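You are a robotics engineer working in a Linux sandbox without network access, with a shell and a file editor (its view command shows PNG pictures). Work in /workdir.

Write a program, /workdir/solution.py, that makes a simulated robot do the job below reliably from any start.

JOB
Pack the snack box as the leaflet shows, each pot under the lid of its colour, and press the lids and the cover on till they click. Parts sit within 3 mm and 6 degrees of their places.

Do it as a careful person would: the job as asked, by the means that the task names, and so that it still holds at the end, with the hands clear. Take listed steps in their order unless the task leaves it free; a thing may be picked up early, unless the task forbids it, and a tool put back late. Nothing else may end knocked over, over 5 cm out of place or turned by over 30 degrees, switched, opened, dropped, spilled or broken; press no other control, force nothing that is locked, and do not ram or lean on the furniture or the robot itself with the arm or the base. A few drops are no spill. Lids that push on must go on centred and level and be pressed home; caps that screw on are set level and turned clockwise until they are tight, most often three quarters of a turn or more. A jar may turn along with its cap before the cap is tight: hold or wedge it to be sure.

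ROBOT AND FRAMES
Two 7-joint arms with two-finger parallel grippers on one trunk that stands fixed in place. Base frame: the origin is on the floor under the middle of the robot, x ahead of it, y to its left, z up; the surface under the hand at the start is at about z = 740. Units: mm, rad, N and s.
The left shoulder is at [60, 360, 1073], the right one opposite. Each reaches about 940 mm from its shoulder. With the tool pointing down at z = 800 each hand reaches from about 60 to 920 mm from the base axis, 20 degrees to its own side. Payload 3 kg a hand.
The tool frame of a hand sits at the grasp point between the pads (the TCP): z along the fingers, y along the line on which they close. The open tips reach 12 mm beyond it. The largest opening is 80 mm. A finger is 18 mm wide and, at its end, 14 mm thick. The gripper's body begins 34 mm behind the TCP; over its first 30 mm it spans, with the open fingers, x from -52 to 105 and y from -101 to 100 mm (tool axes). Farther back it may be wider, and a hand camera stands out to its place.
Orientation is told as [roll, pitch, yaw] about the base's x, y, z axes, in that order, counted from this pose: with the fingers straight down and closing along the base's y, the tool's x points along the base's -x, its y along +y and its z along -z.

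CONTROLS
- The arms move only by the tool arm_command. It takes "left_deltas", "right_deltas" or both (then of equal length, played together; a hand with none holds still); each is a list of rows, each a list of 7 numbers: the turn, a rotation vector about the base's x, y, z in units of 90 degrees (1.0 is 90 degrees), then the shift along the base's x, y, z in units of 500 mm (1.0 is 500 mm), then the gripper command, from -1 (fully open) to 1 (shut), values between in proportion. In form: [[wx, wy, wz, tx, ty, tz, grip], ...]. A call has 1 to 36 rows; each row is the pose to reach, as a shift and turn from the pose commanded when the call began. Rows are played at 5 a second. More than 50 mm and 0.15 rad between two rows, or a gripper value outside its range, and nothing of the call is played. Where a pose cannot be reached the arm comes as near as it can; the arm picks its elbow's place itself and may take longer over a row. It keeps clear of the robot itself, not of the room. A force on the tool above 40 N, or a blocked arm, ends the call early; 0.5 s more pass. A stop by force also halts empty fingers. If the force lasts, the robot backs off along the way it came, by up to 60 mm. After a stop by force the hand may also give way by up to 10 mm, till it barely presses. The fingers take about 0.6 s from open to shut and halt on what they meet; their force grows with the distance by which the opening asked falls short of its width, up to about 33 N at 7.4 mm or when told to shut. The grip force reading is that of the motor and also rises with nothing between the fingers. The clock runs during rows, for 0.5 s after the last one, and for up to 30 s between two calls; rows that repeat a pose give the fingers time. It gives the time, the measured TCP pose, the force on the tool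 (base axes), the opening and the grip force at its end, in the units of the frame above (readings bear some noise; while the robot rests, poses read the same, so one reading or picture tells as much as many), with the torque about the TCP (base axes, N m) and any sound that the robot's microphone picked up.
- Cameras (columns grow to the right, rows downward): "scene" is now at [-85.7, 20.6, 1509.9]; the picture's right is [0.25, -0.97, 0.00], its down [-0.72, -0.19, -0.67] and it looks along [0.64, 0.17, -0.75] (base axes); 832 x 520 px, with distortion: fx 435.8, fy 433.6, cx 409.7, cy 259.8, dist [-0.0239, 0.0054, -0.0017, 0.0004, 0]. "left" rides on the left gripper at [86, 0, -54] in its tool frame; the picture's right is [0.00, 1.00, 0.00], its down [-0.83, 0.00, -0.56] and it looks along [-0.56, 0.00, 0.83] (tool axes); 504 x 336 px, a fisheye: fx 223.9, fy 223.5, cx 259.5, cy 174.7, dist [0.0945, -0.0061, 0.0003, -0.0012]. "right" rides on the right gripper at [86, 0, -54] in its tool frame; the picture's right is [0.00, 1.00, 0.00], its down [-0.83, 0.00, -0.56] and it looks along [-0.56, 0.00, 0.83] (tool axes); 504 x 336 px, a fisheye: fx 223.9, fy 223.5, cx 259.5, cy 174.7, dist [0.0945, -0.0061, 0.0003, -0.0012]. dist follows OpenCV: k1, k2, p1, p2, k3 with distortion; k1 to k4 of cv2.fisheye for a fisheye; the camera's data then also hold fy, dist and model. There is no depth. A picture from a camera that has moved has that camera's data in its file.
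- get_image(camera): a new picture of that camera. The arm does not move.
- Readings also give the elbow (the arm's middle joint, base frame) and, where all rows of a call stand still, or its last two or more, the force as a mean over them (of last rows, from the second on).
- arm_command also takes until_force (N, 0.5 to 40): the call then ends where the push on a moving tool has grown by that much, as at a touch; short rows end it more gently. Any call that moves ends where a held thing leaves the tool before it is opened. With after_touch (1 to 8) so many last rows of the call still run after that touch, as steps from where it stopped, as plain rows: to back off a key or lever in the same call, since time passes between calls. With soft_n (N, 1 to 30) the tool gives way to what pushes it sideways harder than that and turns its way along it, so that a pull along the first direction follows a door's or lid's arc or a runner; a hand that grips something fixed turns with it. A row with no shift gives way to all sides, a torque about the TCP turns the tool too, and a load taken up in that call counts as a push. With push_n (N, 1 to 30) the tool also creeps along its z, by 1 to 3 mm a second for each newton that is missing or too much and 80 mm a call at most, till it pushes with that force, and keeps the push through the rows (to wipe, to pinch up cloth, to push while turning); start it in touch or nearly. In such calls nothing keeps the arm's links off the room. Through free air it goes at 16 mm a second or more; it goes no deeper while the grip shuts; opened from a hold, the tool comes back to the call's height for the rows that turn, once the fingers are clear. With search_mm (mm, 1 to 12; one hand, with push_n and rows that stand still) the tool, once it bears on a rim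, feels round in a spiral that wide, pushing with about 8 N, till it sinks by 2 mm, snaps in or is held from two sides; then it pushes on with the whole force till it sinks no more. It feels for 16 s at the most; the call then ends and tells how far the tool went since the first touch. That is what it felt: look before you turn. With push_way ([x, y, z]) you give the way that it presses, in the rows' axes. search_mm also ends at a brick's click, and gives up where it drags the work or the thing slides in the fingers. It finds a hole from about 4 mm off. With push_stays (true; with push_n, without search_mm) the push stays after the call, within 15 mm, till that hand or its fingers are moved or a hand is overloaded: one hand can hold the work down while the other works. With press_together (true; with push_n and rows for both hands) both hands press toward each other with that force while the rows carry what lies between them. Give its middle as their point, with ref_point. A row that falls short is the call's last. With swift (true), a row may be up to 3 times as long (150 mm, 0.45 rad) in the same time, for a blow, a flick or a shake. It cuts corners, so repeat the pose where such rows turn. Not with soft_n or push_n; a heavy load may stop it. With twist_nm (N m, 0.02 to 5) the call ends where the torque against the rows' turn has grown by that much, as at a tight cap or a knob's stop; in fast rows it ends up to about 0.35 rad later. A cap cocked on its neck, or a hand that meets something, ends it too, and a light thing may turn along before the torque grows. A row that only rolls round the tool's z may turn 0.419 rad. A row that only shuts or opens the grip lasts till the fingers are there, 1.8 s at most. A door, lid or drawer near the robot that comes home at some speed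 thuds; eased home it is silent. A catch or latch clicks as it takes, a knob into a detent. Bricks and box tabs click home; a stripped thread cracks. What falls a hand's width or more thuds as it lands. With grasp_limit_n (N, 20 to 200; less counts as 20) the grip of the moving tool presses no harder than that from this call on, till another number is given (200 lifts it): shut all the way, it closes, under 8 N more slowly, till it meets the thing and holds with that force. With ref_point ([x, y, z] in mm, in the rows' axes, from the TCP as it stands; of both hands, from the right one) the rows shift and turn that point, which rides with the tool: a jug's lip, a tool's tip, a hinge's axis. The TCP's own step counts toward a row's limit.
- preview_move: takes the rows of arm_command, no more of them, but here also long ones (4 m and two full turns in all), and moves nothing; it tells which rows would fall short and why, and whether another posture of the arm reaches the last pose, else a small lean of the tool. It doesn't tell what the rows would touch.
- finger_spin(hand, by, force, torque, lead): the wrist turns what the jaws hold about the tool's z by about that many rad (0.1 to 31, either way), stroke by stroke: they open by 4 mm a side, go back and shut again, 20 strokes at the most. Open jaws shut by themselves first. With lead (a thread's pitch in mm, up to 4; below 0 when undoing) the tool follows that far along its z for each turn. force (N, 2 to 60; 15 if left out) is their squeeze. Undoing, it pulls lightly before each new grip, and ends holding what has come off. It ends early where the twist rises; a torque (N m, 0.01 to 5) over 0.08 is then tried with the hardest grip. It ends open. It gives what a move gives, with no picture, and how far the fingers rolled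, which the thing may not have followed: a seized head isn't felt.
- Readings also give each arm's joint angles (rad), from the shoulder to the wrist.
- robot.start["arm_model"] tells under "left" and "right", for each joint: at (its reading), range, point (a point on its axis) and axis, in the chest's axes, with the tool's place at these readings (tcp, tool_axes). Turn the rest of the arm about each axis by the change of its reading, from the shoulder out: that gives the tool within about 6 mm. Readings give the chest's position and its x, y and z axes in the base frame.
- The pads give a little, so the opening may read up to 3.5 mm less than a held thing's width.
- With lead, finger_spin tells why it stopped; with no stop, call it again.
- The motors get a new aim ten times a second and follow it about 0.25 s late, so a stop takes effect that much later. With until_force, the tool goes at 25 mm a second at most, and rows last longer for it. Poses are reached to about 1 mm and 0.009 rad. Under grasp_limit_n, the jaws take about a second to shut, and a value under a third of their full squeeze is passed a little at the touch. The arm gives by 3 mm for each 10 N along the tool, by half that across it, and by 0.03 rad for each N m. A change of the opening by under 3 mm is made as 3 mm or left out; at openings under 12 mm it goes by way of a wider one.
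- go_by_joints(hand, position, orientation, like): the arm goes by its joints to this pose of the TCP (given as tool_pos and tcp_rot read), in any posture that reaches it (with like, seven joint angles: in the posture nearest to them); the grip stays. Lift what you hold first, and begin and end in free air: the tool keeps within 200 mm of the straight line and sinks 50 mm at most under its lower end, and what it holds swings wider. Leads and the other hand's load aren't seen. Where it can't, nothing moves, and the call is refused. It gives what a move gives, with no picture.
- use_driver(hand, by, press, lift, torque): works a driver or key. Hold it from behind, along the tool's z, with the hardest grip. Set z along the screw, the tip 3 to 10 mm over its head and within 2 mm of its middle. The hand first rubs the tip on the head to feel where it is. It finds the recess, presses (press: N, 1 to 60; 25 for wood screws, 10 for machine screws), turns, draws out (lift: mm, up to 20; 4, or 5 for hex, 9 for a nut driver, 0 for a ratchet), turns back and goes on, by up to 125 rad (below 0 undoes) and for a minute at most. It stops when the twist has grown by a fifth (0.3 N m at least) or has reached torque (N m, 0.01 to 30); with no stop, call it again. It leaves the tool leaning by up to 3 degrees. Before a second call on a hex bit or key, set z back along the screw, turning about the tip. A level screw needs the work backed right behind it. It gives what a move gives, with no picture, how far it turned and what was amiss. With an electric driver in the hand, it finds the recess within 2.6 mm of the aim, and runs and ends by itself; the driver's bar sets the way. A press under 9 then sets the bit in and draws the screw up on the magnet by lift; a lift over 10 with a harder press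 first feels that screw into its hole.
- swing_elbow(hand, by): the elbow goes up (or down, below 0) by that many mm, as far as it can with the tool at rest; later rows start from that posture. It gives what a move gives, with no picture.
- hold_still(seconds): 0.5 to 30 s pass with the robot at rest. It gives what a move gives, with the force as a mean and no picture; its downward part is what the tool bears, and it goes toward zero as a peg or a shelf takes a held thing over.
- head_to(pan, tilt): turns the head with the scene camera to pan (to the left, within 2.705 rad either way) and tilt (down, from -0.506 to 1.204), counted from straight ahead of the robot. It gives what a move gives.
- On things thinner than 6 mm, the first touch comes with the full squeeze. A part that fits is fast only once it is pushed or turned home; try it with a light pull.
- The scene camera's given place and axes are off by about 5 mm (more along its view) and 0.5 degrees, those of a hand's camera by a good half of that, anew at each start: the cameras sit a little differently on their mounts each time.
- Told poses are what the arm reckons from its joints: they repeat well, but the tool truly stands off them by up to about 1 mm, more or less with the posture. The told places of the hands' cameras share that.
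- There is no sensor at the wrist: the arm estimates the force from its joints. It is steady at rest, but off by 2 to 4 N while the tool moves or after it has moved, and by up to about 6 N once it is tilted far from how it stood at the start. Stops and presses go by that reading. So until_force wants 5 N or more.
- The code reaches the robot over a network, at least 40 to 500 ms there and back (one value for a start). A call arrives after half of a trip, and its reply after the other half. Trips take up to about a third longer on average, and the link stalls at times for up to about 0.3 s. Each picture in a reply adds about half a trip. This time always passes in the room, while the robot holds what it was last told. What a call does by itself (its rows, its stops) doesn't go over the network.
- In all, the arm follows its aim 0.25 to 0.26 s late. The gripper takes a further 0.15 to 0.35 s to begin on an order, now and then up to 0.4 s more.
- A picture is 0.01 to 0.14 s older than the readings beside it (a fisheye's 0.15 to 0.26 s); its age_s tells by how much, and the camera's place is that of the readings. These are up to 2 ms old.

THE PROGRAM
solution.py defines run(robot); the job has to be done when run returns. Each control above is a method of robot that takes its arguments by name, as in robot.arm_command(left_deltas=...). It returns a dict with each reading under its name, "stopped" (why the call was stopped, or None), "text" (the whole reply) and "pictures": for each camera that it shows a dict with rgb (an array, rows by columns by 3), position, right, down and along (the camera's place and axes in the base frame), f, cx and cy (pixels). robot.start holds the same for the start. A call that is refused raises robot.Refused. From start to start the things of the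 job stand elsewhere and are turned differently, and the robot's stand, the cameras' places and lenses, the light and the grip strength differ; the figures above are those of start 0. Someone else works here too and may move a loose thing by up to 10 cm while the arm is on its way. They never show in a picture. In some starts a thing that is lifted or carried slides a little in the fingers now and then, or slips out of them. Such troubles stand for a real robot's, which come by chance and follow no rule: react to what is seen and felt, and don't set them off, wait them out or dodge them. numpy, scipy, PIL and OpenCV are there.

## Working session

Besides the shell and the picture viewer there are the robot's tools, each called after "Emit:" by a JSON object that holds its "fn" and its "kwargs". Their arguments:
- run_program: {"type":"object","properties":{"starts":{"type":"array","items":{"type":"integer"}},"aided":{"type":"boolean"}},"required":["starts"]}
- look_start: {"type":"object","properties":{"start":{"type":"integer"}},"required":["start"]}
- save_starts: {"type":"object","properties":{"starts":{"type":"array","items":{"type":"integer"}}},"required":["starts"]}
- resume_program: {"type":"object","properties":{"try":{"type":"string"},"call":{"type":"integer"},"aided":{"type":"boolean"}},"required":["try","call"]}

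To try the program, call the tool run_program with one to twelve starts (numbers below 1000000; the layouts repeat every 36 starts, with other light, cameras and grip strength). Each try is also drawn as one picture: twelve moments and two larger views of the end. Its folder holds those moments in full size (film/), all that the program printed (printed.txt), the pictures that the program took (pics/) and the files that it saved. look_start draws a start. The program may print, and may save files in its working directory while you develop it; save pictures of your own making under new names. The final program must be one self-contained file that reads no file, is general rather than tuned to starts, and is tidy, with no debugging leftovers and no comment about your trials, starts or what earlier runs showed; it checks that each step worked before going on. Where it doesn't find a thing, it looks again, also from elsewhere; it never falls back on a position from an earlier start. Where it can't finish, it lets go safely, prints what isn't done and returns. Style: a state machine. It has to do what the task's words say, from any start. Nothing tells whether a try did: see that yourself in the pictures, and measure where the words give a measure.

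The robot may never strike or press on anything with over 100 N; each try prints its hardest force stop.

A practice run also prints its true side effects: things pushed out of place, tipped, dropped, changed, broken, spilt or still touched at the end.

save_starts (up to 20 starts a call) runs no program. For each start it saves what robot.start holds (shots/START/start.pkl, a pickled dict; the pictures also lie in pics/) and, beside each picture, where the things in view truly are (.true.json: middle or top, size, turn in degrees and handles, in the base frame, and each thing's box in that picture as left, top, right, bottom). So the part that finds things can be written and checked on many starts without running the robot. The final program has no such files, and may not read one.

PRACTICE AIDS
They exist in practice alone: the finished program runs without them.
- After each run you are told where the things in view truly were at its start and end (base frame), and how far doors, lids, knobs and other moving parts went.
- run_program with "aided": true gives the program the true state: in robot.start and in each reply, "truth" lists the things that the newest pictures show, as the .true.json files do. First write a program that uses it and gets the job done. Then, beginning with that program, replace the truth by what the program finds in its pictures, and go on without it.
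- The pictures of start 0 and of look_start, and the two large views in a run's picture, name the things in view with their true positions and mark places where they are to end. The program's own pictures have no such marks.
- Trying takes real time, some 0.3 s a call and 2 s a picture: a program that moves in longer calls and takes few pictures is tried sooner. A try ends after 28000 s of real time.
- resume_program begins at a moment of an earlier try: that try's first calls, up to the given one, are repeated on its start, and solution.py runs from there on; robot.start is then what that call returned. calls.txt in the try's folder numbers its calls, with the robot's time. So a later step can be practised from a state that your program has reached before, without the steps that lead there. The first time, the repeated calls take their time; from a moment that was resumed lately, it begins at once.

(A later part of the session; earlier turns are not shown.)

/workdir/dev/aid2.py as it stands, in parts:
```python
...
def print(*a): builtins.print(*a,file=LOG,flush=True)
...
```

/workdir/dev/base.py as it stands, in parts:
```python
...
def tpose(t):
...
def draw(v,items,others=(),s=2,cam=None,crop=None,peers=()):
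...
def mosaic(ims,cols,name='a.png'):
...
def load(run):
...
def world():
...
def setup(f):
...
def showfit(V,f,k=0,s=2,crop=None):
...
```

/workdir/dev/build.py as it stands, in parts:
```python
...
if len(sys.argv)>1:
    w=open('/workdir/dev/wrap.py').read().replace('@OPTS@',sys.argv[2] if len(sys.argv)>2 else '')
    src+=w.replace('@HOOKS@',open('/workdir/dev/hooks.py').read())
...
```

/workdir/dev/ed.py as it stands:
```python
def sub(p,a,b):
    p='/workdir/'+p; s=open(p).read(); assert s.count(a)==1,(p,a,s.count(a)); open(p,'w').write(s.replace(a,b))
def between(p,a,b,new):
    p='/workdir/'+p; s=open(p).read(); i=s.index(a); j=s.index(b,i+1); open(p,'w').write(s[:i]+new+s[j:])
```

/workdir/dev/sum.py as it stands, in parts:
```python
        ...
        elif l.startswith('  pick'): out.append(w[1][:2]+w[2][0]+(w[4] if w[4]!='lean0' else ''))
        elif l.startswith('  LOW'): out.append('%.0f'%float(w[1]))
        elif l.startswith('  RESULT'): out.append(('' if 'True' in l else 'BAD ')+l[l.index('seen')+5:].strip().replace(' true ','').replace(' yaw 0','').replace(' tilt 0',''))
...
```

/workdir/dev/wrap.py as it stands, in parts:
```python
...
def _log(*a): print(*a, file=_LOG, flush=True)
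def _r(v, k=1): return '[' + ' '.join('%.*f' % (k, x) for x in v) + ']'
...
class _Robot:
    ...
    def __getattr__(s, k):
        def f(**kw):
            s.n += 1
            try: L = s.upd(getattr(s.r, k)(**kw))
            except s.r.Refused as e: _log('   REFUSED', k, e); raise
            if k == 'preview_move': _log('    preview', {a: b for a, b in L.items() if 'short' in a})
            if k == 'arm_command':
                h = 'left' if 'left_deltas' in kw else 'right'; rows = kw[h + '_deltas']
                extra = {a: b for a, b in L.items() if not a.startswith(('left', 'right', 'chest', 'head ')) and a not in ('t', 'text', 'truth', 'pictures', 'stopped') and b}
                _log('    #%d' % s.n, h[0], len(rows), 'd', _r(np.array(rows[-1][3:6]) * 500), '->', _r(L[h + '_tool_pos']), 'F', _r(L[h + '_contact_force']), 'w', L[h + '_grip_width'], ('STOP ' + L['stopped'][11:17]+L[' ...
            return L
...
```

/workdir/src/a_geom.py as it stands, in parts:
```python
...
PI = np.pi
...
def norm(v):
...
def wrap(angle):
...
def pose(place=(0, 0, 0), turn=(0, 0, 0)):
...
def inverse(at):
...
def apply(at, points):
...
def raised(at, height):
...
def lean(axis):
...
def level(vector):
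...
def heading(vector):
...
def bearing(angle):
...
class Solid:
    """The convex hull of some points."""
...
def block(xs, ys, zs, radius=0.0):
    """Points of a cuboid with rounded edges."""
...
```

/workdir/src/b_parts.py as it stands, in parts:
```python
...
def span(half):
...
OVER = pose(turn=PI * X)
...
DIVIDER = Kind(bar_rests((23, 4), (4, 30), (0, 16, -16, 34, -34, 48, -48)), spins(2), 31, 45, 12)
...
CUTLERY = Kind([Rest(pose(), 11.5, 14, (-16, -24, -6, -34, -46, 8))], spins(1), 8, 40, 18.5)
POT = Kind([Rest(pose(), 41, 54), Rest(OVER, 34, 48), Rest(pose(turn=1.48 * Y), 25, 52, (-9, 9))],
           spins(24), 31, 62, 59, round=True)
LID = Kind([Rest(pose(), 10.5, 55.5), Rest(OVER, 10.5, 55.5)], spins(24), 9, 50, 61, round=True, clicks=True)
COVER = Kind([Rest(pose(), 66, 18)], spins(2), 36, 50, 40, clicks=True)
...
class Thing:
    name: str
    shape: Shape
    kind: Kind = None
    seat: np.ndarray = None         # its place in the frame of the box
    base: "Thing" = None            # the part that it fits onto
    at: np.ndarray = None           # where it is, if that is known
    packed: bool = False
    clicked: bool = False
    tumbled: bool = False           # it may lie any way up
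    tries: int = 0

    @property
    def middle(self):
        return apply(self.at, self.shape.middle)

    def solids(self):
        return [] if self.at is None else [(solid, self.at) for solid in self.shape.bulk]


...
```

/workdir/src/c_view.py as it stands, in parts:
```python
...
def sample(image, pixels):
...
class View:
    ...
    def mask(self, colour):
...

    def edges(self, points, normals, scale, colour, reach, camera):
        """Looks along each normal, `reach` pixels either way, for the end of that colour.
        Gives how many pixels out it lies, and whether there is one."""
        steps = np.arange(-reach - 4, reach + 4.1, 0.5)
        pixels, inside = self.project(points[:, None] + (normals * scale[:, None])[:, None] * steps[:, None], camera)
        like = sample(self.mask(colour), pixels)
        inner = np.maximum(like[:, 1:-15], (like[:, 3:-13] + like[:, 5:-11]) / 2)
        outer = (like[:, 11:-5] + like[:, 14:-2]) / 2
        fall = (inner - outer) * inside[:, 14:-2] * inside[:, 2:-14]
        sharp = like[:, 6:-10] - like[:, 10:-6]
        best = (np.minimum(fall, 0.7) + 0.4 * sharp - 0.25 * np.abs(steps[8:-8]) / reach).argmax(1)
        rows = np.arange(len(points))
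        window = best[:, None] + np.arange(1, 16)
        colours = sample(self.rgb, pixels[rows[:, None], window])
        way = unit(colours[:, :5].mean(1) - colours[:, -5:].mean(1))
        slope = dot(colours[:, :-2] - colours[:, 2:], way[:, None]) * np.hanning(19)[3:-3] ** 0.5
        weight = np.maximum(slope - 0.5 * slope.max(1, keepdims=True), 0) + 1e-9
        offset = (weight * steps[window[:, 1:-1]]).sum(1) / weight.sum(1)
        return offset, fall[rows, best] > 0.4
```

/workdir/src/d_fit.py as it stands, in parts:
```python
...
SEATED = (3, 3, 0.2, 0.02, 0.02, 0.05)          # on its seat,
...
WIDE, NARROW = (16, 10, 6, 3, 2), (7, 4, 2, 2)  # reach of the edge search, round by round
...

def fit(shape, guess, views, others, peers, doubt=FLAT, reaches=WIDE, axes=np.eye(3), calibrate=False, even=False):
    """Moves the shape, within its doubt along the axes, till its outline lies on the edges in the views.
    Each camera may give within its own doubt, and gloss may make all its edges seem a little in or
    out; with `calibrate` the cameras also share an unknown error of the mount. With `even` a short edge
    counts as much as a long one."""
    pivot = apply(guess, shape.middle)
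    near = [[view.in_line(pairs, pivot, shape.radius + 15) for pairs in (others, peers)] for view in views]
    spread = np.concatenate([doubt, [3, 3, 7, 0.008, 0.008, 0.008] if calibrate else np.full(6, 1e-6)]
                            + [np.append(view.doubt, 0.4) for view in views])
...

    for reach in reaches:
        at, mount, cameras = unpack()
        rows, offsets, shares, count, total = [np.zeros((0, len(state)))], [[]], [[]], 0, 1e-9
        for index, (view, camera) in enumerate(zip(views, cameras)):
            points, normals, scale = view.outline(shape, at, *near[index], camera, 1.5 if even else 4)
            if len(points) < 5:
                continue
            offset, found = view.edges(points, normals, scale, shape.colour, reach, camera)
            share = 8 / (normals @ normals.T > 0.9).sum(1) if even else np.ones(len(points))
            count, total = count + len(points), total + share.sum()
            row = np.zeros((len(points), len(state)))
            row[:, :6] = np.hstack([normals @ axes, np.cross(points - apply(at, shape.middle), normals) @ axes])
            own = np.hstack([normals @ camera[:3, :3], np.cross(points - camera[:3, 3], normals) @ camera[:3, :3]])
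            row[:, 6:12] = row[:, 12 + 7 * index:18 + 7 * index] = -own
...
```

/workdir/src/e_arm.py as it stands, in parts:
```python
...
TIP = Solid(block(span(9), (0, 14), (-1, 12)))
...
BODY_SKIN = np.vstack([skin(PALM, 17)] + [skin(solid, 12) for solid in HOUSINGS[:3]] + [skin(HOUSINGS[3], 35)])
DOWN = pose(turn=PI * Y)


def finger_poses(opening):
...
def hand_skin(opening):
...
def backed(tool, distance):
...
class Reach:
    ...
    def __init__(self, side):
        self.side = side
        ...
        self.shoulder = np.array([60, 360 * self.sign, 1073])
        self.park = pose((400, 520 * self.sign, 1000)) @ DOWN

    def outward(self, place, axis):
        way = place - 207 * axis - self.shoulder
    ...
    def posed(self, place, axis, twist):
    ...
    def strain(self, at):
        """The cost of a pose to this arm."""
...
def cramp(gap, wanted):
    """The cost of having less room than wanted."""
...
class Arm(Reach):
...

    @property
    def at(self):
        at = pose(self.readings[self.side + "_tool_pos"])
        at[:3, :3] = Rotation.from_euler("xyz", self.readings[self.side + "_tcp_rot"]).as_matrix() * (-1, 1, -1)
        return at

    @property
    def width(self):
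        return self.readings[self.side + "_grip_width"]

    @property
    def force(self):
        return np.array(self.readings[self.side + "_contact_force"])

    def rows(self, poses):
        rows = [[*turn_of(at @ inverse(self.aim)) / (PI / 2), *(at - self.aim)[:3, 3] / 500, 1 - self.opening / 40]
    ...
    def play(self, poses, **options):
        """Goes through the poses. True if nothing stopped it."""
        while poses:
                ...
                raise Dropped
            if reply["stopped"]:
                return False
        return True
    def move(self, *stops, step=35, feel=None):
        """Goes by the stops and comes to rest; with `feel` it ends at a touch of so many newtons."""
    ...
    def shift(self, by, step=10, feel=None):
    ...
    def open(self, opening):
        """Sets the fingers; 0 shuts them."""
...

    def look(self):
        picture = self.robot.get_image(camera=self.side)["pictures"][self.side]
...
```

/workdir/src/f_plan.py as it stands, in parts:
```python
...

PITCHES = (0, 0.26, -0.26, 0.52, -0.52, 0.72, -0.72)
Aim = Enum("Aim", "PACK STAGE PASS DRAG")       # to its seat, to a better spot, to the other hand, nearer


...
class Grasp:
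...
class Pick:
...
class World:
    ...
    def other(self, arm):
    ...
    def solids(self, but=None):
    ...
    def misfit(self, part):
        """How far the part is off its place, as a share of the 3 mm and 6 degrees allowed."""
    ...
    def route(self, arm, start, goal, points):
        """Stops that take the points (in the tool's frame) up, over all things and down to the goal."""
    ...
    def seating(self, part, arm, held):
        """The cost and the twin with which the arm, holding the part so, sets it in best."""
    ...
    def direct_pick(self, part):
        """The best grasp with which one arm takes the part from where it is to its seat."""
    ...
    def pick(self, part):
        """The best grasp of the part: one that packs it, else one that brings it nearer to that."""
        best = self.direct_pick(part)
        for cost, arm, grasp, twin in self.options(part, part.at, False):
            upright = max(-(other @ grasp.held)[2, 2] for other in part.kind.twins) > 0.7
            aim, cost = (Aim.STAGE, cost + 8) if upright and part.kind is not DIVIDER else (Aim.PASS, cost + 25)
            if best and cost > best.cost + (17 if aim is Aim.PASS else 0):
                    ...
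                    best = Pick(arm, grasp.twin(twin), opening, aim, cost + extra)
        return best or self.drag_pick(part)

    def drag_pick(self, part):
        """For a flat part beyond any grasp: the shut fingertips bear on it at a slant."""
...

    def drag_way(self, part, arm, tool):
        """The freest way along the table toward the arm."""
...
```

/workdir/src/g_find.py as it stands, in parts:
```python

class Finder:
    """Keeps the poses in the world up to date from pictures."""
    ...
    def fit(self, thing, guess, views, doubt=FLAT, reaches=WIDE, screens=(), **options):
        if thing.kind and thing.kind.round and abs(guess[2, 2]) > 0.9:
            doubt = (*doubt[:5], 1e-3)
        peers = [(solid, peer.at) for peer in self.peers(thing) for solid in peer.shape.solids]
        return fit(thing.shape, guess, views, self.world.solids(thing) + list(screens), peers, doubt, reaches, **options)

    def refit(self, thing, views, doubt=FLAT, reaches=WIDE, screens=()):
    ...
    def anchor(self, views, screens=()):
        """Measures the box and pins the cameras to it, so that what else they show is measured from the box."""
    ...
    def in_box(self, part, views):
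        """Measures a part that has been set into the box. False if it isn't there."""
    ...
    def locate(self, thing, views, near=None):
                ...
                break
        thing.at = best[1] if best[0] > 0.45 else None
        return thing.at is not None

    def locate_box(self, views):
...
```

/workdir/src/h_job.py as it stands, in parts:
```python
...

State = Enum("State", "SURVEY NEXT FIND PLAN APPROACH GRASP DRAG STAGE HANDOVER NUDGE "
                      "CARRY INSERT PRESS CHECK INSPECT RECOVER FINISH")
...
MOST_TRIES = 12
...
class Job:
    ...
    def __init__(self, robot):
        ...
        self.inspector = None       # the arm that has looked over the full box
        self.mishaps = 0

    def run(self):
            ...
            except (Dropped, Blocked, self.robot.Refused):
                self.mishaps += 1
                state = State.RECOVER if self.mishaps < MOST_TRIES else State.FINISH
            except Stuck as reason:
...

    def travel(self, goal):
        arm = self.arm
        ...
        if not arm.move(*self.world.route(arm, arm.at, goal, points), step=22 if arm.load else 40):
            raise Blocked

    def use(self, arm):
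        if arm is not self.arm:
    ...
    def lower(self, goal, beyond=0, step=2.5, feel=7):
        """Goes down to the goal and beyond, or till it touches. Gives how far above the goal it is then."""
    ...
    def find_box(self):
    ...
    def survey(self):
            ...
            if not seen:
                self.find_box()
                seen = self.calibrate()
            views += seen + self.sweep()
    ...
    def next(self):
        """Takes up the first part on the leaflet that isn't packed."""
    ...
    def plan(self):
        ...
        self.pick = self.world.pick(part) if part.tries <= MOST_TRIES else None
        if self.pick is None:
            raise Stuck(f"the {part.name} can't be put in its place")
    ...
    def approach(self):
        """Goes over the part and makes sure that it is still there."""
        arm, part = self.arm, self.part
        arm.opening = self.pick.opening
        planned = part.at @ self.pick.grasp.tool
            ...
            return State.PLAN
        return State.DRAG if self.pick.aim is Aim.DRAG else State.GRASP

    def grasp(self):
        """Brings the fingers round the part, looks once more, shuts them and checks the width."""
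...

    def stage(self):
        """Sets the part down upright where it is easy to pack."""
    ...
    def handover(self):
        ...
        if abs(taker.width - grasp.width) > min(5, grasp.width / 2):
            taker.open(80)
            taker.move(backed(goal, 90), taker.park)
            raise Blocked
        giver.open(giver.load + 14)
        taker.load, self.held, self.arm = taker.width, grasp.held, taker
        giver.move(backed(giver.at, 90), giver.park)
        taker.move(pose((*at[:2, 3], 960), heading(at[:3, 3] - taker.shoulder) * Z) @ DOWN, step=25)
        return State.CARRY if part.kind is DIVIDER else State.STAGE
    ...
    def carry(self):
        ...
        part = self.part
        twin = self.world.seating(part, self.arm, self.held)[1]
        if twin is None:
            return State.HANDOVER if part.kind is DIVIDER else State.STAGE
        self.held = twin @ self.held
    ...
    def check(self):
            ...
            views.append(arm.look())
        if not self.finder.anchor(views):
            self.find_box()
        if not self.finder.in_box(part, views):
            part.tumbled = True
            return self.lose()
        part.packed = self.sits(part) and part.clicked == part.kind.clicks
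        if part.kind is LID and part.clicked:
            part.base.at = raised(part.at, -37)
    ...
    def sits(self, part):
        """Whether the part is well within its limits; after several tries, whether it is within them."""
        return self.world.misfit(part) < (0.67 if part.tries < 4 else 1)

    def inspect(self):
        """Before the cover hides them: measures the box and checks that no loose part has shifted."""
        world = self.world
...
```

```bash
cd /workdir && grep -E "fit (red|green|yellow|purple) pot|^CHECK .* pot|RESULT .* pot" runs/017_start2/log.txt | cut -c1-120 | head -60; cd dev && python3 - <<'E'
exec(open('base.py').read())
V,F=load('017_start2')
fs=[f for f in F if f[0].endswith('pot') and len(f[1])==2 and not f[6]]
ims=[]
seen=set()
for f in fs:
    if tuple(f[1]) in seen: continue
    seen.add(tuple(f[1]))
    if len(ims)<8: ims+=[showfit(V,f,k,2,300) for k in (0,1)]
mosaic(ims,4)
E
```

```text
   fit red pot v[48] s0.77 n155 moved [-1.3 0.5 0.0] err [-0.9 1.1 -0.1] tilt 0/0 
   fit red pot v[49] s0.80 n153 moved [-0.1 -0.4 0.1] err [-1.0 0.7 0.0] tilt 0/0 
   fit red pot v[50] s0.81 n219 moved [0.1 -0.5 0.3] err [-0.1 -0.8 1.1] tilt 0/0 
   fit red pot v[50] s0.82 n225 moved [0.4 -0.8 0.9] err [0.2 -1.1 1.8] tilt 0/0 
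   fit red pot v[50] s0.84 n225 moved [0.8 -1.2 1.2] err [0.3 -1.2 2.0] tilt 1/0 
CHECK red pot right #158 t376
   fit red pot v[51, 52] s0.67 n272 moved [-1.0 0.8 -0.1] err [-1.1 -0.2 -0.1] tilt 1/0 
   fit red pot v[51, 52] s0.66 n280 moved [-1.3 4.5 -0.2] err [-1.2 1.1 -0.3] tilt 6/0 
  RESULT red pot True misfit 0.62 seen [0.6 -1.4 -0.1] true [-0.1 -3.2 0.0] yaw 0 tilt 0
   fit green pot v[53] s0.83 n153 moved [-0.0 0.5 -0.0] err [0.3 1.4 -0.1] tilt 0/0 
   fit green pot v[54] s0.85 n151 moved [-0.2 0.1 0.1] err [0.1 1.5 -0.0] tilt 0/0 
   fit green pot v[55] s0.81 n229 moved [-1.2 -1.5 -0.6] err [-1.8 -1.1 3.0] tilt 0/0 
   fit green pot v[55] s0.71 n221 moved [-0.7 -0.8 -2.1] err [-1.3 -0.4 1.5] tilt 0/0 
   fit green pot v[55] s0.73 n222 moved [-1.1 -1.3 -1.8] err [-1.4 -0.5 1.7] tilt 2/0 
CHECK green pot right #176 t418
   fit green pot v[56, 57] s0.47 n286 moved [1.2 0.7 -0.1] err [0.0 -0.7 0.3] tilt 1/0 
   fit green pot v[56, 57] s0.52 n291 moved [2.2 4.8 -0.5] err [0.1 0.9 -0.1] tilt 7/0 
   fit green pot v[64] s0.53 n135 moved [-0.5 1.0 0.0] err [0.5 1.9 0.3] tilt 7/0 
   fit green pot v[65] s0.49 n94 moved [-2.8 -2.6 0.1] err [-2.2 -0.7 0.4] tilt 7/0 
   fit green pot v[72] s0.56 n135 moved [-0.9 0.9 0.0] err [-0.1 1.6 0.2] tilt 6/0 
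   fit green pot v[73] s0.54 n96 moved [-2.4 -2.2 0.1] err [-2.5 -0.6 0.3] tilt 6/0 
   fit green pot v[74] s0.71 n217 moved [1.0 1.1 0.2] err [-1.7 -0.9 0.7] tilt 0/6 
   fit green pot v[74] s0.65 n218 moved [0.7 0.8 1.0] err [-2.0 -1.3 1.6] tilt 0/6 
   fit green pot v[74] s0.71 n215 moved [-0.0 -0.1 1.2] err [-1.8 -0.8 1.7] tilt 4/6 
CHECK green pot right #224 t526
   fit green pot v[75, 76] s0.58 n245 moved [0.7 -3.0 0.0] err [-1.4 -1.2 0.5] tilt 0/0 
   fit green pot v[75, 76] s0.56 n267 moved [1.9 -0.2 -0.3] err [-0.9 -0.0 0.2] tilt 5/0 
  RESULT green pot False misfit 1.19 seen [0.9 3.3 -0.0] true [-0.4 1.5 0.0] yaw 0 tilt 0
   fit green pot v[77] s0.57 n127 moved [2.5 1.7 0.1] err [1.1 0.6 0.6] tilt 0/0 
   fit green pot v[78] s0.68 n113 moved [0.1 -0.5 0.0] err [1.2 0.1 0.7] tilt 0/0 
   fit green pot v[79] s0.80 n212 moved [-0.3 -0.6 0.2] err [1.6 1.6 1.4] tilt 0/0 
   fit green pot v[79] s0.81 n218 moved [-0.2 -0.4 0.5] err [1.8 1.8 1.8] tilt 0/0 
   fit green pot v[79] s0.85 n214 moved [0.3 0.1 0.8] err [1.7 1.6 2.0] tilt 2/0 
CHECK green pot left #243 t575
   fit green pot v[80, 81] s0.68 n265 moved [1.6 -1.2 -0.1] err [1.2 -0.5 0.1] tilt 1/0 
   fit green pot v[80, 81] s0.64 n263 moved [3.6 0.2 0.8] err [1.8 0.3 0.9] tilt 5/0 
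  RESULT green pot True misfit 0.59 seen [-0.8 2.0 -0.1] true [-0.9 0.6 0.0] yaw 0 tilt 0
   fit yellow pot v[82] s0.86 n154 moved [-0.8 -0.4 0.0] err [-0.5 -0.1 -0.1] tilt 0/0 
   fit yellow pot v[83] s0.63 n152 moved [0.2 0.3 0.1] err [-0.3 0.2 0.0] tilt 0/0 
   fit yellow pot v[84] s0.80 n214 moved [0.0 -0.2 0.4] err [-0.6 -1.5 0.7] tilt 0/0 
   fit yellow pot v[84] s0.87 n211 moved [0.5 -0.5 1.2] err [-0.1 -1.8 1.6] tilt 0/0 
   fit yellow pot v[84] s0.91 n212 moved [1.4 -1.2 1.6] err [-0.1 -1.9 1.9] tilt 3/0 
CHECK yellow pot right #262 t622
   fit yellow pot v[85, 86] s0.64 n218 moved [-1.2 -1.2 -0.0] err [-1.2 -1.6 -0.1] tilt 1/0 
   fit yellow pot v[85, 86] s0.65 n220 moved [-1.3 -1.6 -0.1] err [-1.2 -1.7 -0.2] tilt 2/0 
  RESULT yellow pot True misfit 0.56 seen [1.5 0.8 -0.0] true [0.9 -0.7 0.0] yaw 0 tilt 0
   fit purple pot v[87] s0.67 n153 moved [-0.8 0.0 0.0] err [-0.3 0.2 -0.1] tilt 0/0 
   fit purple pot v[88] s0.65 n153 moved [0.3 0.6 0.1] err [-0.0 0.7 -0.0] tilt 0/0 
   fit purple pot v[89] s0.77 n223 moved [-0.9 0.2 0.3] err [-0.0 1.0 0.2] tilt 0/0 
   fit purple pot v[89] s0.84 n226 moved [-1.4 0.3 1.0] err [-0.6 1.2 0.9] tilt 0/0 
   fit purple pot v[89] s0.89 n227 moved [-2.5 0.4 1.4] err [-0.8 1.2 1.3] tilt 2/0 
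CHECK purple pot right #280 t664
   fit purple pot v[90, 91] s0.64 n288 moved [-0.3 0.1 0.1] err [-0.7 0.4 0.0] tilt 1/0 
   fit purple pot v[90, 91] s0.65 n291 moved [2.9 -1.1 1.0] err [0.2 0.1 0.9] tilt 7/0 
  RESULT purple pot True misfit 0.53 seen [-0.9 -1.1 0.1] true [-1.1 -1.8 0.0] yaw 0 tilt 0
   fit red pot v[94] s0.63 n101 moved [0.2 -0.8 0.0] err [-1.5 -0.7 -0.1] tilt 1/0 
   fit green pot v[103] s0.48 n91 moved [0.2 -1.5 -0.0] err [-0.5 0.4 0.7] tilt 1/0 
   fit yellow pot v[108] s0.70 n83 moved [0.0 -0.2 0.0] err [-1.5 -0.8 0.2] tilt 1/0 
   fit purple pot v[117] s0.57 n108 moved [0.1 -0.7 -0.0] err [-1.3 -0.6 0.8] tilt 1/0 
```

View /workdir/v/a.png

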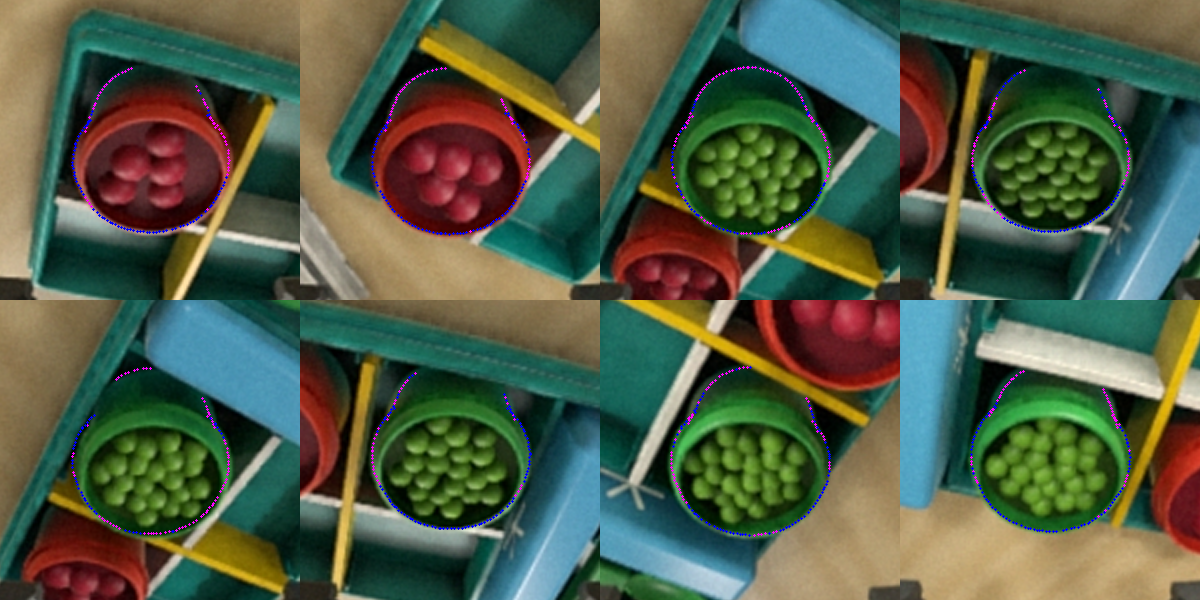

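```bash
cd /workdir && python3 - <<'E'
exec(open('/workdir/dev/ed.py').read())
A='src/e_arm.py'; J='src/h_job.py'; G='src/g_find.py'; P='src/f_plan.py'; B='src/b_parts.py'
# posture
sub(A,'''        self.park = pose((400, 520 * self.sign, 1000)) @ DOWN
''','''        self.park = pose((400, 520 * self.sign, 1000)) @ DOWN
        self.home = pose((570, 360 * self.sign, 1010)) @ DOWN      # where the upper arm can stand upright
''')
sub(A,'''    def rows(self, poses):''','''    @property
    def wound(self):
        """Whether the shoulder has drifted so far that a joint may soon come to its end."""
        return abs(self.readings[self.side + "_joint angles"][2]) > 0.9

    def unwind(self):
        """At home: sets the elbow upright and the shoulder straight."""
        self.readings.update(self.robot.swing_elbow(hand=self.side, by=300))
        self.aim = self.at
        self.readings.update(self.robot.go_by_joints(hand=self.side, position=self.home[:3, 3].tolist(),
                                                     orientation=[0, 0, 0], like=STRAIGHT))
        self.aim = self.at

    def rows(self, poses):''')
sub(A,'''DOWN = pose(turn=PI * Y)
''','''DOWN = pose(turn=PI * Y)
STRAIGHT = [0, 0, 0, 2.3, 0, 0.85, 0]       # joint angles with the elbow over the shoulder
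''')
sub(A,'''True if nothing stopped it."""''','''True if nothing stopped it and it got there."""''')
sub(A,'''            if reply["stopped"]:
                return False''','''            if reply["stopped"] or norm(shift) > 10 or norm(turn) > 0.1:
                return False''')
between(J,'''    def travel(self, goal):''','''    def use(self, arm):''','''    def cross(self, goal):
        arm = self.arm
        points = hand_skin(max(arm.width, arm.opening))
        if arm.load:
            points = np.vstack([points, apply(inverse(self.held), self.part.shape.skin)])
        if not arm.move(*self.world.route(arm, arm.at, goal, points), step=22 if arm.load else 40):
            raise Blocked

    def travel(self, goal):
        """Goes over all things to the goal, by way of home if the arm has to be unwound."""
        if self.arm.wound:
            self.cross(self.arm.home)
            self.arm.unwind()
        self.cross(goal)

''')
# recover
sub(J,'''        self.mishaps = 0
''','''        self.mishaps = []           # the states that were broken off
''')
sub(J,'''                self.mishaps += 1
                state = State.RECOVER if self.mishaps < MOST_TRIES else State.FINISH''','''                self.mishaps.append(state)
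                state = State.RECOVER if len(self.mishaps) < 2 * MOST_TRIES else State.FINISH''')
sub(J,'''            taker.open(80)
            taker.move(backed(goal, 90), taker.park)
            raise Blocked''','''            raise Blocked''')
sub(J,'''        giver.move(backed(giver.at, 90), giver.park)
''','''        giver.withdraw()
''')
sub(A,'''    def look(self):''','''    def withdraw(self):
        """Backs off from the other hand, and parks."""
        self.move(backed(self.at, 90), self.park)

    def look(self):''')
between(J,'''        arm, part = self.arm, self.part
        where = arm.at[:3, 3]''','''        if self.pick is None:''','''        arm, part, other = self.arm, self.part, self.world.other(self.arm)
        where = arm.at[:3, 3]
        if norm((other.at - other.park)[:3, 3]) > 20:
            other.open(80)
            other.withdraw()
        arm.shift(50 * Z)
        if arm.load:
            return self.mishaps[-1] if self.mishaps[-1] in (State.STAGE, State.HANDOVER) else State.CARRY
''')
sub(J,'''                self.find_box()
                return State.RECOVER''','''                self.find_box()
                return State.CARRY''')
sub(J,'''        twin = self.world.seating(part, self.arm, self.held)[1]
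        if twin is None:
            return State.HANDOVER if part.kind is DIVIDER else State.STAGE''','''        twin = self.world.seating(part, self.arm, self.held)[1]
        if twin is None:
            return State.STAGE''')
sub(P,'''if upright and part.kind is not DIVIDER else''','''if upright else''')
# pots in the box
sub(G,'''            doubt = (*doubt[:5], 1e-3)
''','''            doubt = (*doubt[:5], 1e-3)
        if thing.kind is POT:
            screens = [*screens, (SHADE, self.world.box.at)]
''')
sub(G,'''class Finder:''','''SHADE = Solid(block(span(113), span(60), (0, 36)))     # down in the box a pot's wall shows no colour


class Finder:''')
# cover
sub(J,'''        if not self.finder.anchor(views):
            self.find_box()
        if not self.finder.in_box(part, views):''','''        if part.kind is not COVER and not self.finder.anchor(views):
            self.find_box()
        if not self.finder.in_box(part, views):''')
between(J,'''        part.packed = self.sits(part) and part.clicked''','''        if part.kind is LID and part.clicked:''','''        part.packed = part.clicked == part.kind.clicks and (part.kind is COVER or self.sits(part))
''')
between(J,'''        """Whether the part is well within its limits''','''    def inspect''','''        """Whether the part is well within its limits; after several tries, whether it is within them.
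        An open pot may be farther off, since it is centred once it has its lid."""
        return self.world.misfit(part) < (1.3 if part.kind is POT else 0.67 if part.tries < 4 else 1)

''')
# feel
sub(B,'''    tries: int = 0
''','''    unsure: bool = False            # pictures can't tell which way up
    tries: int = 0
''')
sub(G,'''        thing.at = best[1] if best[0] > 0.45 else None
''','''        thing.at = best[1] if best[0] > 0.45 else None
        thing.unsure = kind is LID and thing.tumbled and thing.at is not None and abs(thing.at[2, 2]) > 0.98
''')
sub(P,'''Aim = Enum("Aim", "PACK STAGE PASS DRAG")       # to its seat, to a better spot, to the other hand, nearer''',
'''Aim = Enum("Aim", "PACK STAGE PASS DRAG FEEL")      # to its seat, a better spot, the other hand; nearer; which way up''')
sub(P,'''        best = self.direct_pick(part)
        for cost''','''        if part.unsure:
            return self.touch(part, Aim.FEEL, (0, 0.25, 0.45)) or self.touch(part, Aim.DRAG, SLANTS)
        best = self.direct_pick(part)
        for cost''')
between(P,'''        return best or self.drag_pick(part)''','''    def drag_way''','''        return self.touch(part, Aim.DRAG, SLANTS) if best is None and part.kind in (LID, CUTLERY) else best

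    def touch(self, part, aim, slants):
        """The best way for the shut fingertips to bear on a flat part at one of these slants."""
        arm = min(self.arms, key=lambda arm: norm(arm.shoulder - part.middle))
        outward = heading(part.middle - arm.shoulder)
        spot = part.middle if part.kind.round else apply(part.at, -8 * X)
        spot[2] = apply(part.at, part.shape.corners)[:, 2].max()
        if part.kind.round and aim is Aim.DRAG:
            spot -= 8 * bearing(outward)
        best, least = None, np.inf
        for aside, slant, twist in itertools.product((0, 0.3, -0.3, 0.6, -0.6), slants, np.arange(-2.6, 2.7, 0.2)):
            tool = arm.posed(spot, np.sin(slant) * bearing(outward + aside) - np.cos(slant) * Z, twist)
            tips = apply(tool, np.vstack([apply(at, TIP.points) for at in finger_poses(0)]))
            tool = pose(spot - tips[tips[:, 2] < tips[:, 2].min() + 1].mean(0)) @ tool
            cost = arm.strain(tool) + 5 * slant * (aim is Aim.FEEL)
            if cost < least:
                room = self.room(tool, 0, part)
                if room > 3 and cost + cramp(room, 8) < least:
                    least, tool = cost + cramp(room, 8), inverse(part.at) @ tool
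                    best = Pick(arm, Grasp(tool, tool, 0, (0,), 0, False), 0, aim, least)
        return best

''')
sub(P,'''PITCHES = (0, 0.26, -0.26, 0.52, -0.52, 0.72, -0.72)
''','''PITCHES = (0, 0.26, -0.26, 0.52, -0.52, 0.72, -0.72)
SLANTS = (0.45, 0.6, 0.75)
''')
sub(J,"APPROACH GRASP DRAG STAGE","APPROACH GRASP DRAG FEEL STAGE")
sub(J,'''        return State.DRAG if self.pick.aim is Aim.DRAG else State.GRASP''','''        return {Aim.DRAG: State.DRAG, Aim.FEEL: State.FEEL}.get(self.pick.aim, State.GRASP)''')
sub(J,'''    def stage(self):''','''    def feel(self):
        """Touches the middle of a lid that has fallen: upside down, it is hollow."""
        arm, part = self.arm, self.part
        goal = part.at @ self.pick.grasp.tool
        arm.move(raised(goal, 15))
        hollow = self.lower(goal, 6, step=1.6) < -4.5
        arm.shift(50 * Z)
        if hollow == (part.at[2, 2] > 0):
            part.at = part.at @ pose(2 * part.shape.middle) @ OVER
        part.tumbled, part.unsure = hollow, False
        return State.PLAN

    def stage(self):''')
sub('dev/wrap.py',"""('STOP ' + L['stopped']""","""'J', _r(L[h + '_joint angles'][:3]), ('STOP ' + L['stopped']""")
sub('dev/wrap.py',"""if a not in""" if False else """not a.startswith(('left', 'right', 'chest', 'head '))""","""not a.startswith(('left', 'right', 'chest', 'head ', 'stopped'))""")
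sub('dev/wrap.py',"""            if k == 'preview_move':""","""            if k == 'go_by_joints': _log('  UNWIND')
            if k == 'preview_move':""")
sub('dev/sum.py',"""        elif l.startswith('  LOW')""","""        elif l.startswith('  UNWIND'): out.append('unw')
        elif l.startswith('  LOW')""")
E
python3 dev/build.py dev; cd dev; python3 - <<'E'
exec(open('base.py').read())
V,F=load('017_start2')
for f in F:
    if f[0].endswith('pot') and not f[6] and norm(level((f[3]-f[7]['box'])[:3,3]))<110 and f[3][2,3]<750:
        W,t=setup(f); vs=[V[k] for k in f[1]]
        for v,c in zip(vs,f[5]): v.at=c; v.doubt=np.full(6,1e-5)
        r=Finder(W).fit(t,f[2],vs,SEATED)
        print(f[0],f[1],'%.2f -> %.2f n%d'%(f[4],r.support,r.count),(inverse(W.box.at@t.seat)@f[3])[:2,3].round(1),(inverse(W.box.at@t.seat)@r.at)[:2,3].round(1),'%.1f'%np.degrees(lean(r.at[:3,2])))
E
```

```text
1824 lines
red pot [51, 52] 0.67 -> 0.84 n195 [ 0.6 -1.4] [ 0.9 -1.5] 0.7
red pot [51, 52] 0.66 -> 0.84 n195 [-0.8 -4.8] [ 0.9 -1.5] 0.7
green pot [56, 57] 0.47 -> 0.59 n195 [-1.9 -0.6] [-1.5 -1. ] 0.6
green pot [56, 57] 0.52 -> 0.59 n195 [-4.6 -3.9] [-1.5 -1. ] 0.6
green pot [64] 0.53 -> 0.69 n99 [-5.1 -4.7] [-4.4 -4.4] 6.3
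green pot [65] 0.49 -> 0.50 n84 [-1.4 -3.6] [-1.8 -3.3] 6.1
green pot [72] 0.56 -> 0.72 n100 [-4.  -4.6] [-3.7 -4.3] 5.1
green pot [73] 0.54 -> 0.59 n83 [-0.8 -3.7] [-1.3 -4. ] 5.1
green pot [75, 76] 0.58 -> 0.65 n197 [0.9 3.3] [0.6 3.2] 0.5
green pot [75, 76] 0.56 -> 0.65 n197 [-1.5  1.3] [0.6 3.2] 0.5
green pot [77] 0.57 -> 0.61 n97 [-2.1  2.8] [-1.5  3.2] 0.2
green pot [78] 0.68 -> 0.83 n83 [-2.   3.3] [-2.3  3.3] 0.2
green pot [80, 81] 0.68 -> 0.77 n197 [-0.8  2. ] [-0.5  1.8] 0.8
green pot [80, 81] 0.64 -> 0.76 n197 [-3.2  1.6] [-0.5  1.8] 0.8
yellow pot [85, 86] 0.64 -> 0.79 n165 [1.5 0.8] [1.4 0.6] 0.7
yellow pot [85, 86] 0.65 -> 0.79 n165 [1.8 1.1] [1.4 0.6] 0.7
purple pot [90, 91] 0.64 -> 0.86 n194 [-0.9 -1.1] [-1. -1.] 0.9
purple pot [90, 91] 0.65 -> 0.86 n194 [-3.2  1.4] [-1. -1.] 0.9
red pot [94] 0.63 -> 0.59 n96 [ 0.8 -0.6] [ 0.9 -0.6] 1.0
green pot [103] 0.48 -> 0.46 n97 [-0.3  3.4] [0.1 3.7] 1.0
yellow pot [108] 0.70 -> 0.55 n96 [1.6 1. ] [1.6 1. ] 0.8
purple pot [117] 0.57 -> 0.60 n97 [-0.7 -0.4] [-0.7 -0.2] 0.8
```

```bash
cd /workdir/dev; python3 - <<'E'
exec(open('base.py').read())
V,F=load('017_start2')
ims=[]
for want in ([56,57],[103],[108]):
    f=next(f for f in F if f[0].endswith('pot') and f[1]==want)
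    W,t=setup(f); vs=[V[k] for k in f[1]]
    for v,c in zip(vs,f[5]): v.at=c; v.doubt=np.full(6,1e-5)
    r=Finder(W).fit(t,f[2],vs,SEATED)
    for v in vs:
        ims.append(draw(v,[(t.shape,r.at)],W.solids(t)+[(SHADE,W.box.at)],3,None,300))
        rgb=v.rgb; v.rgb=np.repeat(v.mask(t.shape.colour)[...,None]*200,3,2)
        ims.append(draw(v,[(t.shape,r.at)],W.solids(t)+[(SHADE,W.box.at)],3,None,300)); v.rgb=rgb
mosaic(ims,4)
E
```

```text
(no output)
```

View /workdir/v/a.png

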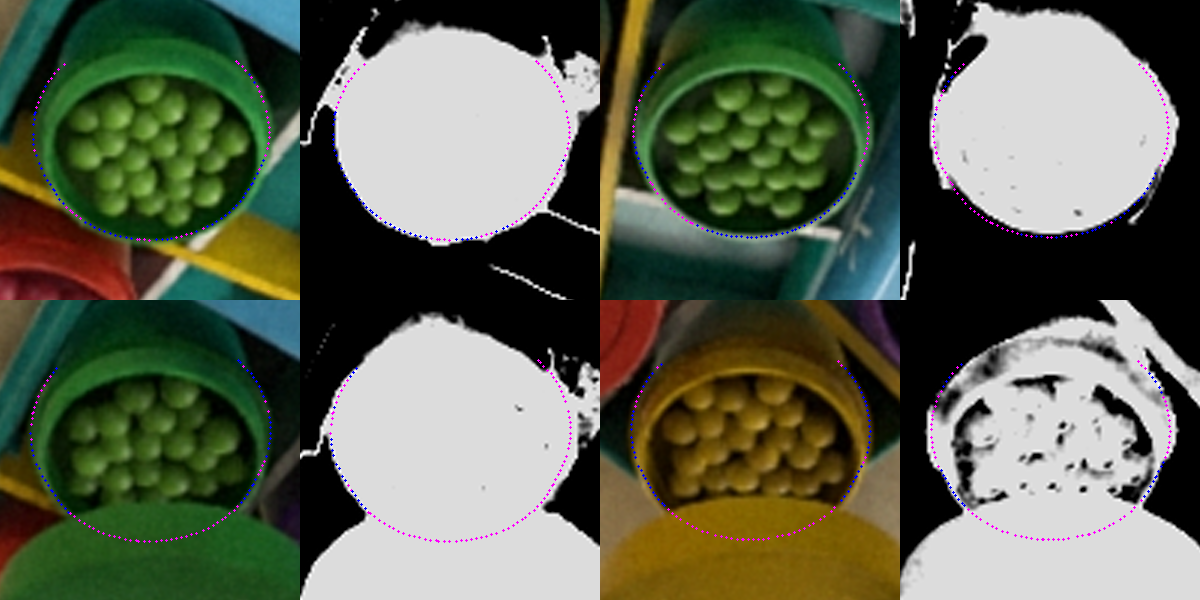

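```bash
cd /workdir && python3 - <<'E'
exec(open('/workdir/dev/ed.py').read())
C='src/c_view.py'; D='src/d_fit.py'; G='src/g_find.py'
sub(C,'''colour, reach, camera):
        """Looks along each normal, `reach` pixels either way, for the end of that colour.
        Gives how many pixels out it lies, and whether there is one."""''','''colour, reach, camera, vivid=False):
        """Looks along each normal, `reach` pixels either way, for the end of that colour; with `vivid`, its dim
        reflection on things beside it doesn't count. Gives how many pixels out it lies, and whether there is one."""''')
sub(C,'''        like = sample(self.mask(colour), pixels)
        inner''','''        like = sample(self.mask(colour), pixels)
        if vivid:
            chroma = like * np.ptp(sample(self.rgb, pixels), axis=-1)
            like = np.clip(2.2 * chroma / (np.percentile(chroma, 85, axis=1, keepdims=True) + 3) - 0.7, 0, 1)
        inner''')
sub(D,'''reaches=WIDE, axes=np.eye(3), calibrate=False, even=False):''','''reaches=WIDE, axes=np.eye(3), calibrate=False, even=False,
        vivid=False):''')
sub(D,'''shape.colour, reach, camera)''','''shape.colour, reach, camera, vivid)''')
E
cd dev; cat > t4.py <<'E'
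exec(open('base.py').read())
for run in sys.argv[1:]:
    V,F=load(run); done=set()
    for f in F:
        if f[0].endswith(('pot','lid')) and not f[6] and f[7]['box'] is not None and norm(level((f[3]-f[7]['box'])[:3,3]))<110 and f[3][2,3]<(750 if 'pot' in f[0] else 785) and len(f[1])>1 and (f[0],tuple(f[1])) not in done:
            done.add((f[0],tuple(f[1])))
            W,t=setup(f); vs=[V[k] for k in f[1]]
            for v,c in zip(vs,f[5]): v.at=c; v.doubt=np.full(6,1e-5)
            o=[]
            for viv in (0,1):
                r=Finder(W).fit(t,f[2],vs,SEATED,vivid=viv)
                single=[(inverse(W.box.at@t.seat)@Finder(W).fit(t,f[2],[v],SEATED,vivid=viv).at)[:2,3] for v in vs]
                o.append('%.2f %s d%.1f'%(r.support,(inverse(W.box.at@t.seat)@r.at)[:2,3].round(1),norm(single[0]-single[-1])))
            T=vs[0].T; tr=(inverse(tpose(T['box'])@t.seat)@tpose(T[t.name]))[:2,3].round(1) if T else ''
            print(f[0],f[1][0],' | '.join(o),tr)
E
python3 t4.py 017_start2 017_start6
```

```text
red pot 51 0.84 [ 0.9 -1.5] d1.3 | 0.91 [ 0.8 -1.4] d1.3 [-0.1 -3.2]
green pot 56 0.59 [-1.5 -1. ] d1.8 | 0.74 [-1.5 -1.1] d1.9 [-1.3 -2.5]
green pot 75 0.65 [0.6 3.2] d1.7 | 0.73 [0.4 2.3] d1.8 [-0.4  1.5]
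green pot 80 0.77 [-0.5  1.8] d0.7 | 0.84 [-0.4  1.8] d1.0 [-0.9  0.6]
yellow pot 85 0.79 [1.4 0.6] d0.3 | 0.82 [1.5 0.5] d0.4 [ 0.9 -0.7]
purple pot 90 0.86 [-1. -1.] d0.7 | 0.90 [-1.  -1.1] d0.9 [-1.1 -1.8]
red lid 95 0.92 [ 3.5 -1. ] d1.8 | 0.94 [ 3.5 -1. ] d1.7 [ 2.1 -3.2]
red lid 99 0.93 [0.4 0.5] d0.8 | 0.98 [0.5 0.6] d0.7 [ 0.8 -1.4]
green lid 104 0.91 [0.5 1.3] d1.3 | 0.95 [0.5 1.3] d1.4 [-0.4  1.5]
yellow lid 109 0.92 [3.  0.7] d1.1 | 0.97 [3.  0.7] d1.1 [3.6 0.3]
yellow lid 113 0.91 [-0.1  0.9] d0.8 | 0.95 [-0.1  0.9] d0.8 [ 0.9 -0.7]
purple lid 118 0.94 [-0.5 -1.3] d1.1 | 0.98 [-0.5 -1.4] d0.8 [-0.3 -1.1]
red lid 120 0.92 [0.7 0.6] d0.9 | 0.95 [0.7 0.6] d0.9 [1.3 0. ]
green lid 120 0.86 [-0.3  1.4] d2.1 | 0.92 [-0.3  1.4] d2.2 [-0.3  0.9]
yellow lid 120 0.95 [0.3 1.3] d1.4 | 0.92 [0.3 1.3] d1.0 [0.4 0.8]
purple lid 120 0.88 [-0.2 -0.5] d2.5 | 0.86 [-0.1 -0.6] d2.9 [-0.3 -1.1]
red pot 51 0.69 [-0.4  0.1] d2.0 | 0.75 [-0.5 -0. ] d1.9 [-0.2  0.9]
green pot 56 0.61 [0.2 1.7] d1.1 | 0.63 [-0.4  0.8] d1.9 [0.5 0.1]
yellow pot 77 0.65 [-0.6  0.9] d0.9 | 0.83 [-0.7  0.8] d0.6 [-1.6  1.1]
purple pot 82 0.72 [-0.6 -0.9] d0.6 | 0.82 [-0.7 -1. ] d0.4 [-0.6 -1.6]
red lid 87 0.85 [-1.3  0.1] d0.7 | 0.89 [-1.4  0.1] d0.2 [-2.2  0.6]
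green lid 92 0.84 [-1.5  2.1] d1.1 | 0.95 [-1.3  2.1] d1.1 [-1.7  1.9]
green lid 96 0.90 [-0.   0.1] d0.9 | 0.94 [0.  0.2] d0.6 [-0.5  0. ]
```

```bash
cd /workdir/dev; cat > t5.py <<'E'
exec(open('base.py').read())
for run in sys.argv[1:]:
    V,F=load(run); done=set(); out={}
    for i,f in enumerate(F):
        if f[0]!='box' and not f[6] and f[7]['box'] is not None and norm(level((f[3]-f[7]['box'])[:3,3]))<110 and f[3][2,3]<790 and len(f[1])>1 and (f[0],tuple(f[1])) not in done:
            done.add((f[0],tuple(f[1])))
            W,t=setup(f); vs=[V[k] for k in f[1]]
            for v,c in zip(vs,f[5]): v.at=c; v.doubt=np.full(6,1e-5)
            r=Finder(W).fit(t,f[2],vs,(3,3,3,0.005,0.005,0.05),vivid=t.kind.round)
            d=(inverse(W.box.at@t.seat)@r.at)[:3,3]
            out.setdefault(t.name.split()[-1],[]).append('%.1f%s'%(d[2],'*'*(len(vs)>2)))
    print(run,' | '.join(k+' '+' '.join(v) for k,v in out.items()))
    print(' box z',' '.join('%.1f'%(f[3][2,3]-740) for f in F if f[0]=='box' and not f[6]))
E
python3 t5.py 017_start2 017_start6
```

```text
017_start2 divider 1.1 -0.0 | pack 0.9 | spoon 1.0 1.3* | fork 1.0 1.7* | pot -0.1 -0.9 -0.3 0.6 -0.3 0.5 | lid 1.7 -0.3 1.1 1.2 -0.2 0.9 0.7* 1.3* 0.7* 1.8*
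 box z -0.0 -0.0 0.2 0.5 0.8 0.5 0.4 0.2 0.4 0.1 0.2 0.3 0.2 0.1 0.2 0.3 0.3 0.4 0.3 -0.0 -0.1 0.4 0.5 0.2 0.1 -0.0 0.7 0.6 0.4 0.5 0.6 0.9 0.9 0.7 -0.0 -0.0
017_start6 divider 0.2 1.3 | pack 0.9 | spoon 0.6 | fork -0.9 | pot -1.9 -0.1 0.1 -0.2 | lid 0.5 1.4 0.8
 box z -0.0 0.0 -0.1 -0.0 -0.0 -0.5 -0.6 -0.3 -0.3 -0.1 -0.2 0.0 -0.1 -0.0 0.0 -0.1 -0.3 -0.6 -0.6 -0.8 -0.8 -0.7 -0.8 -0.8 -0.6
```

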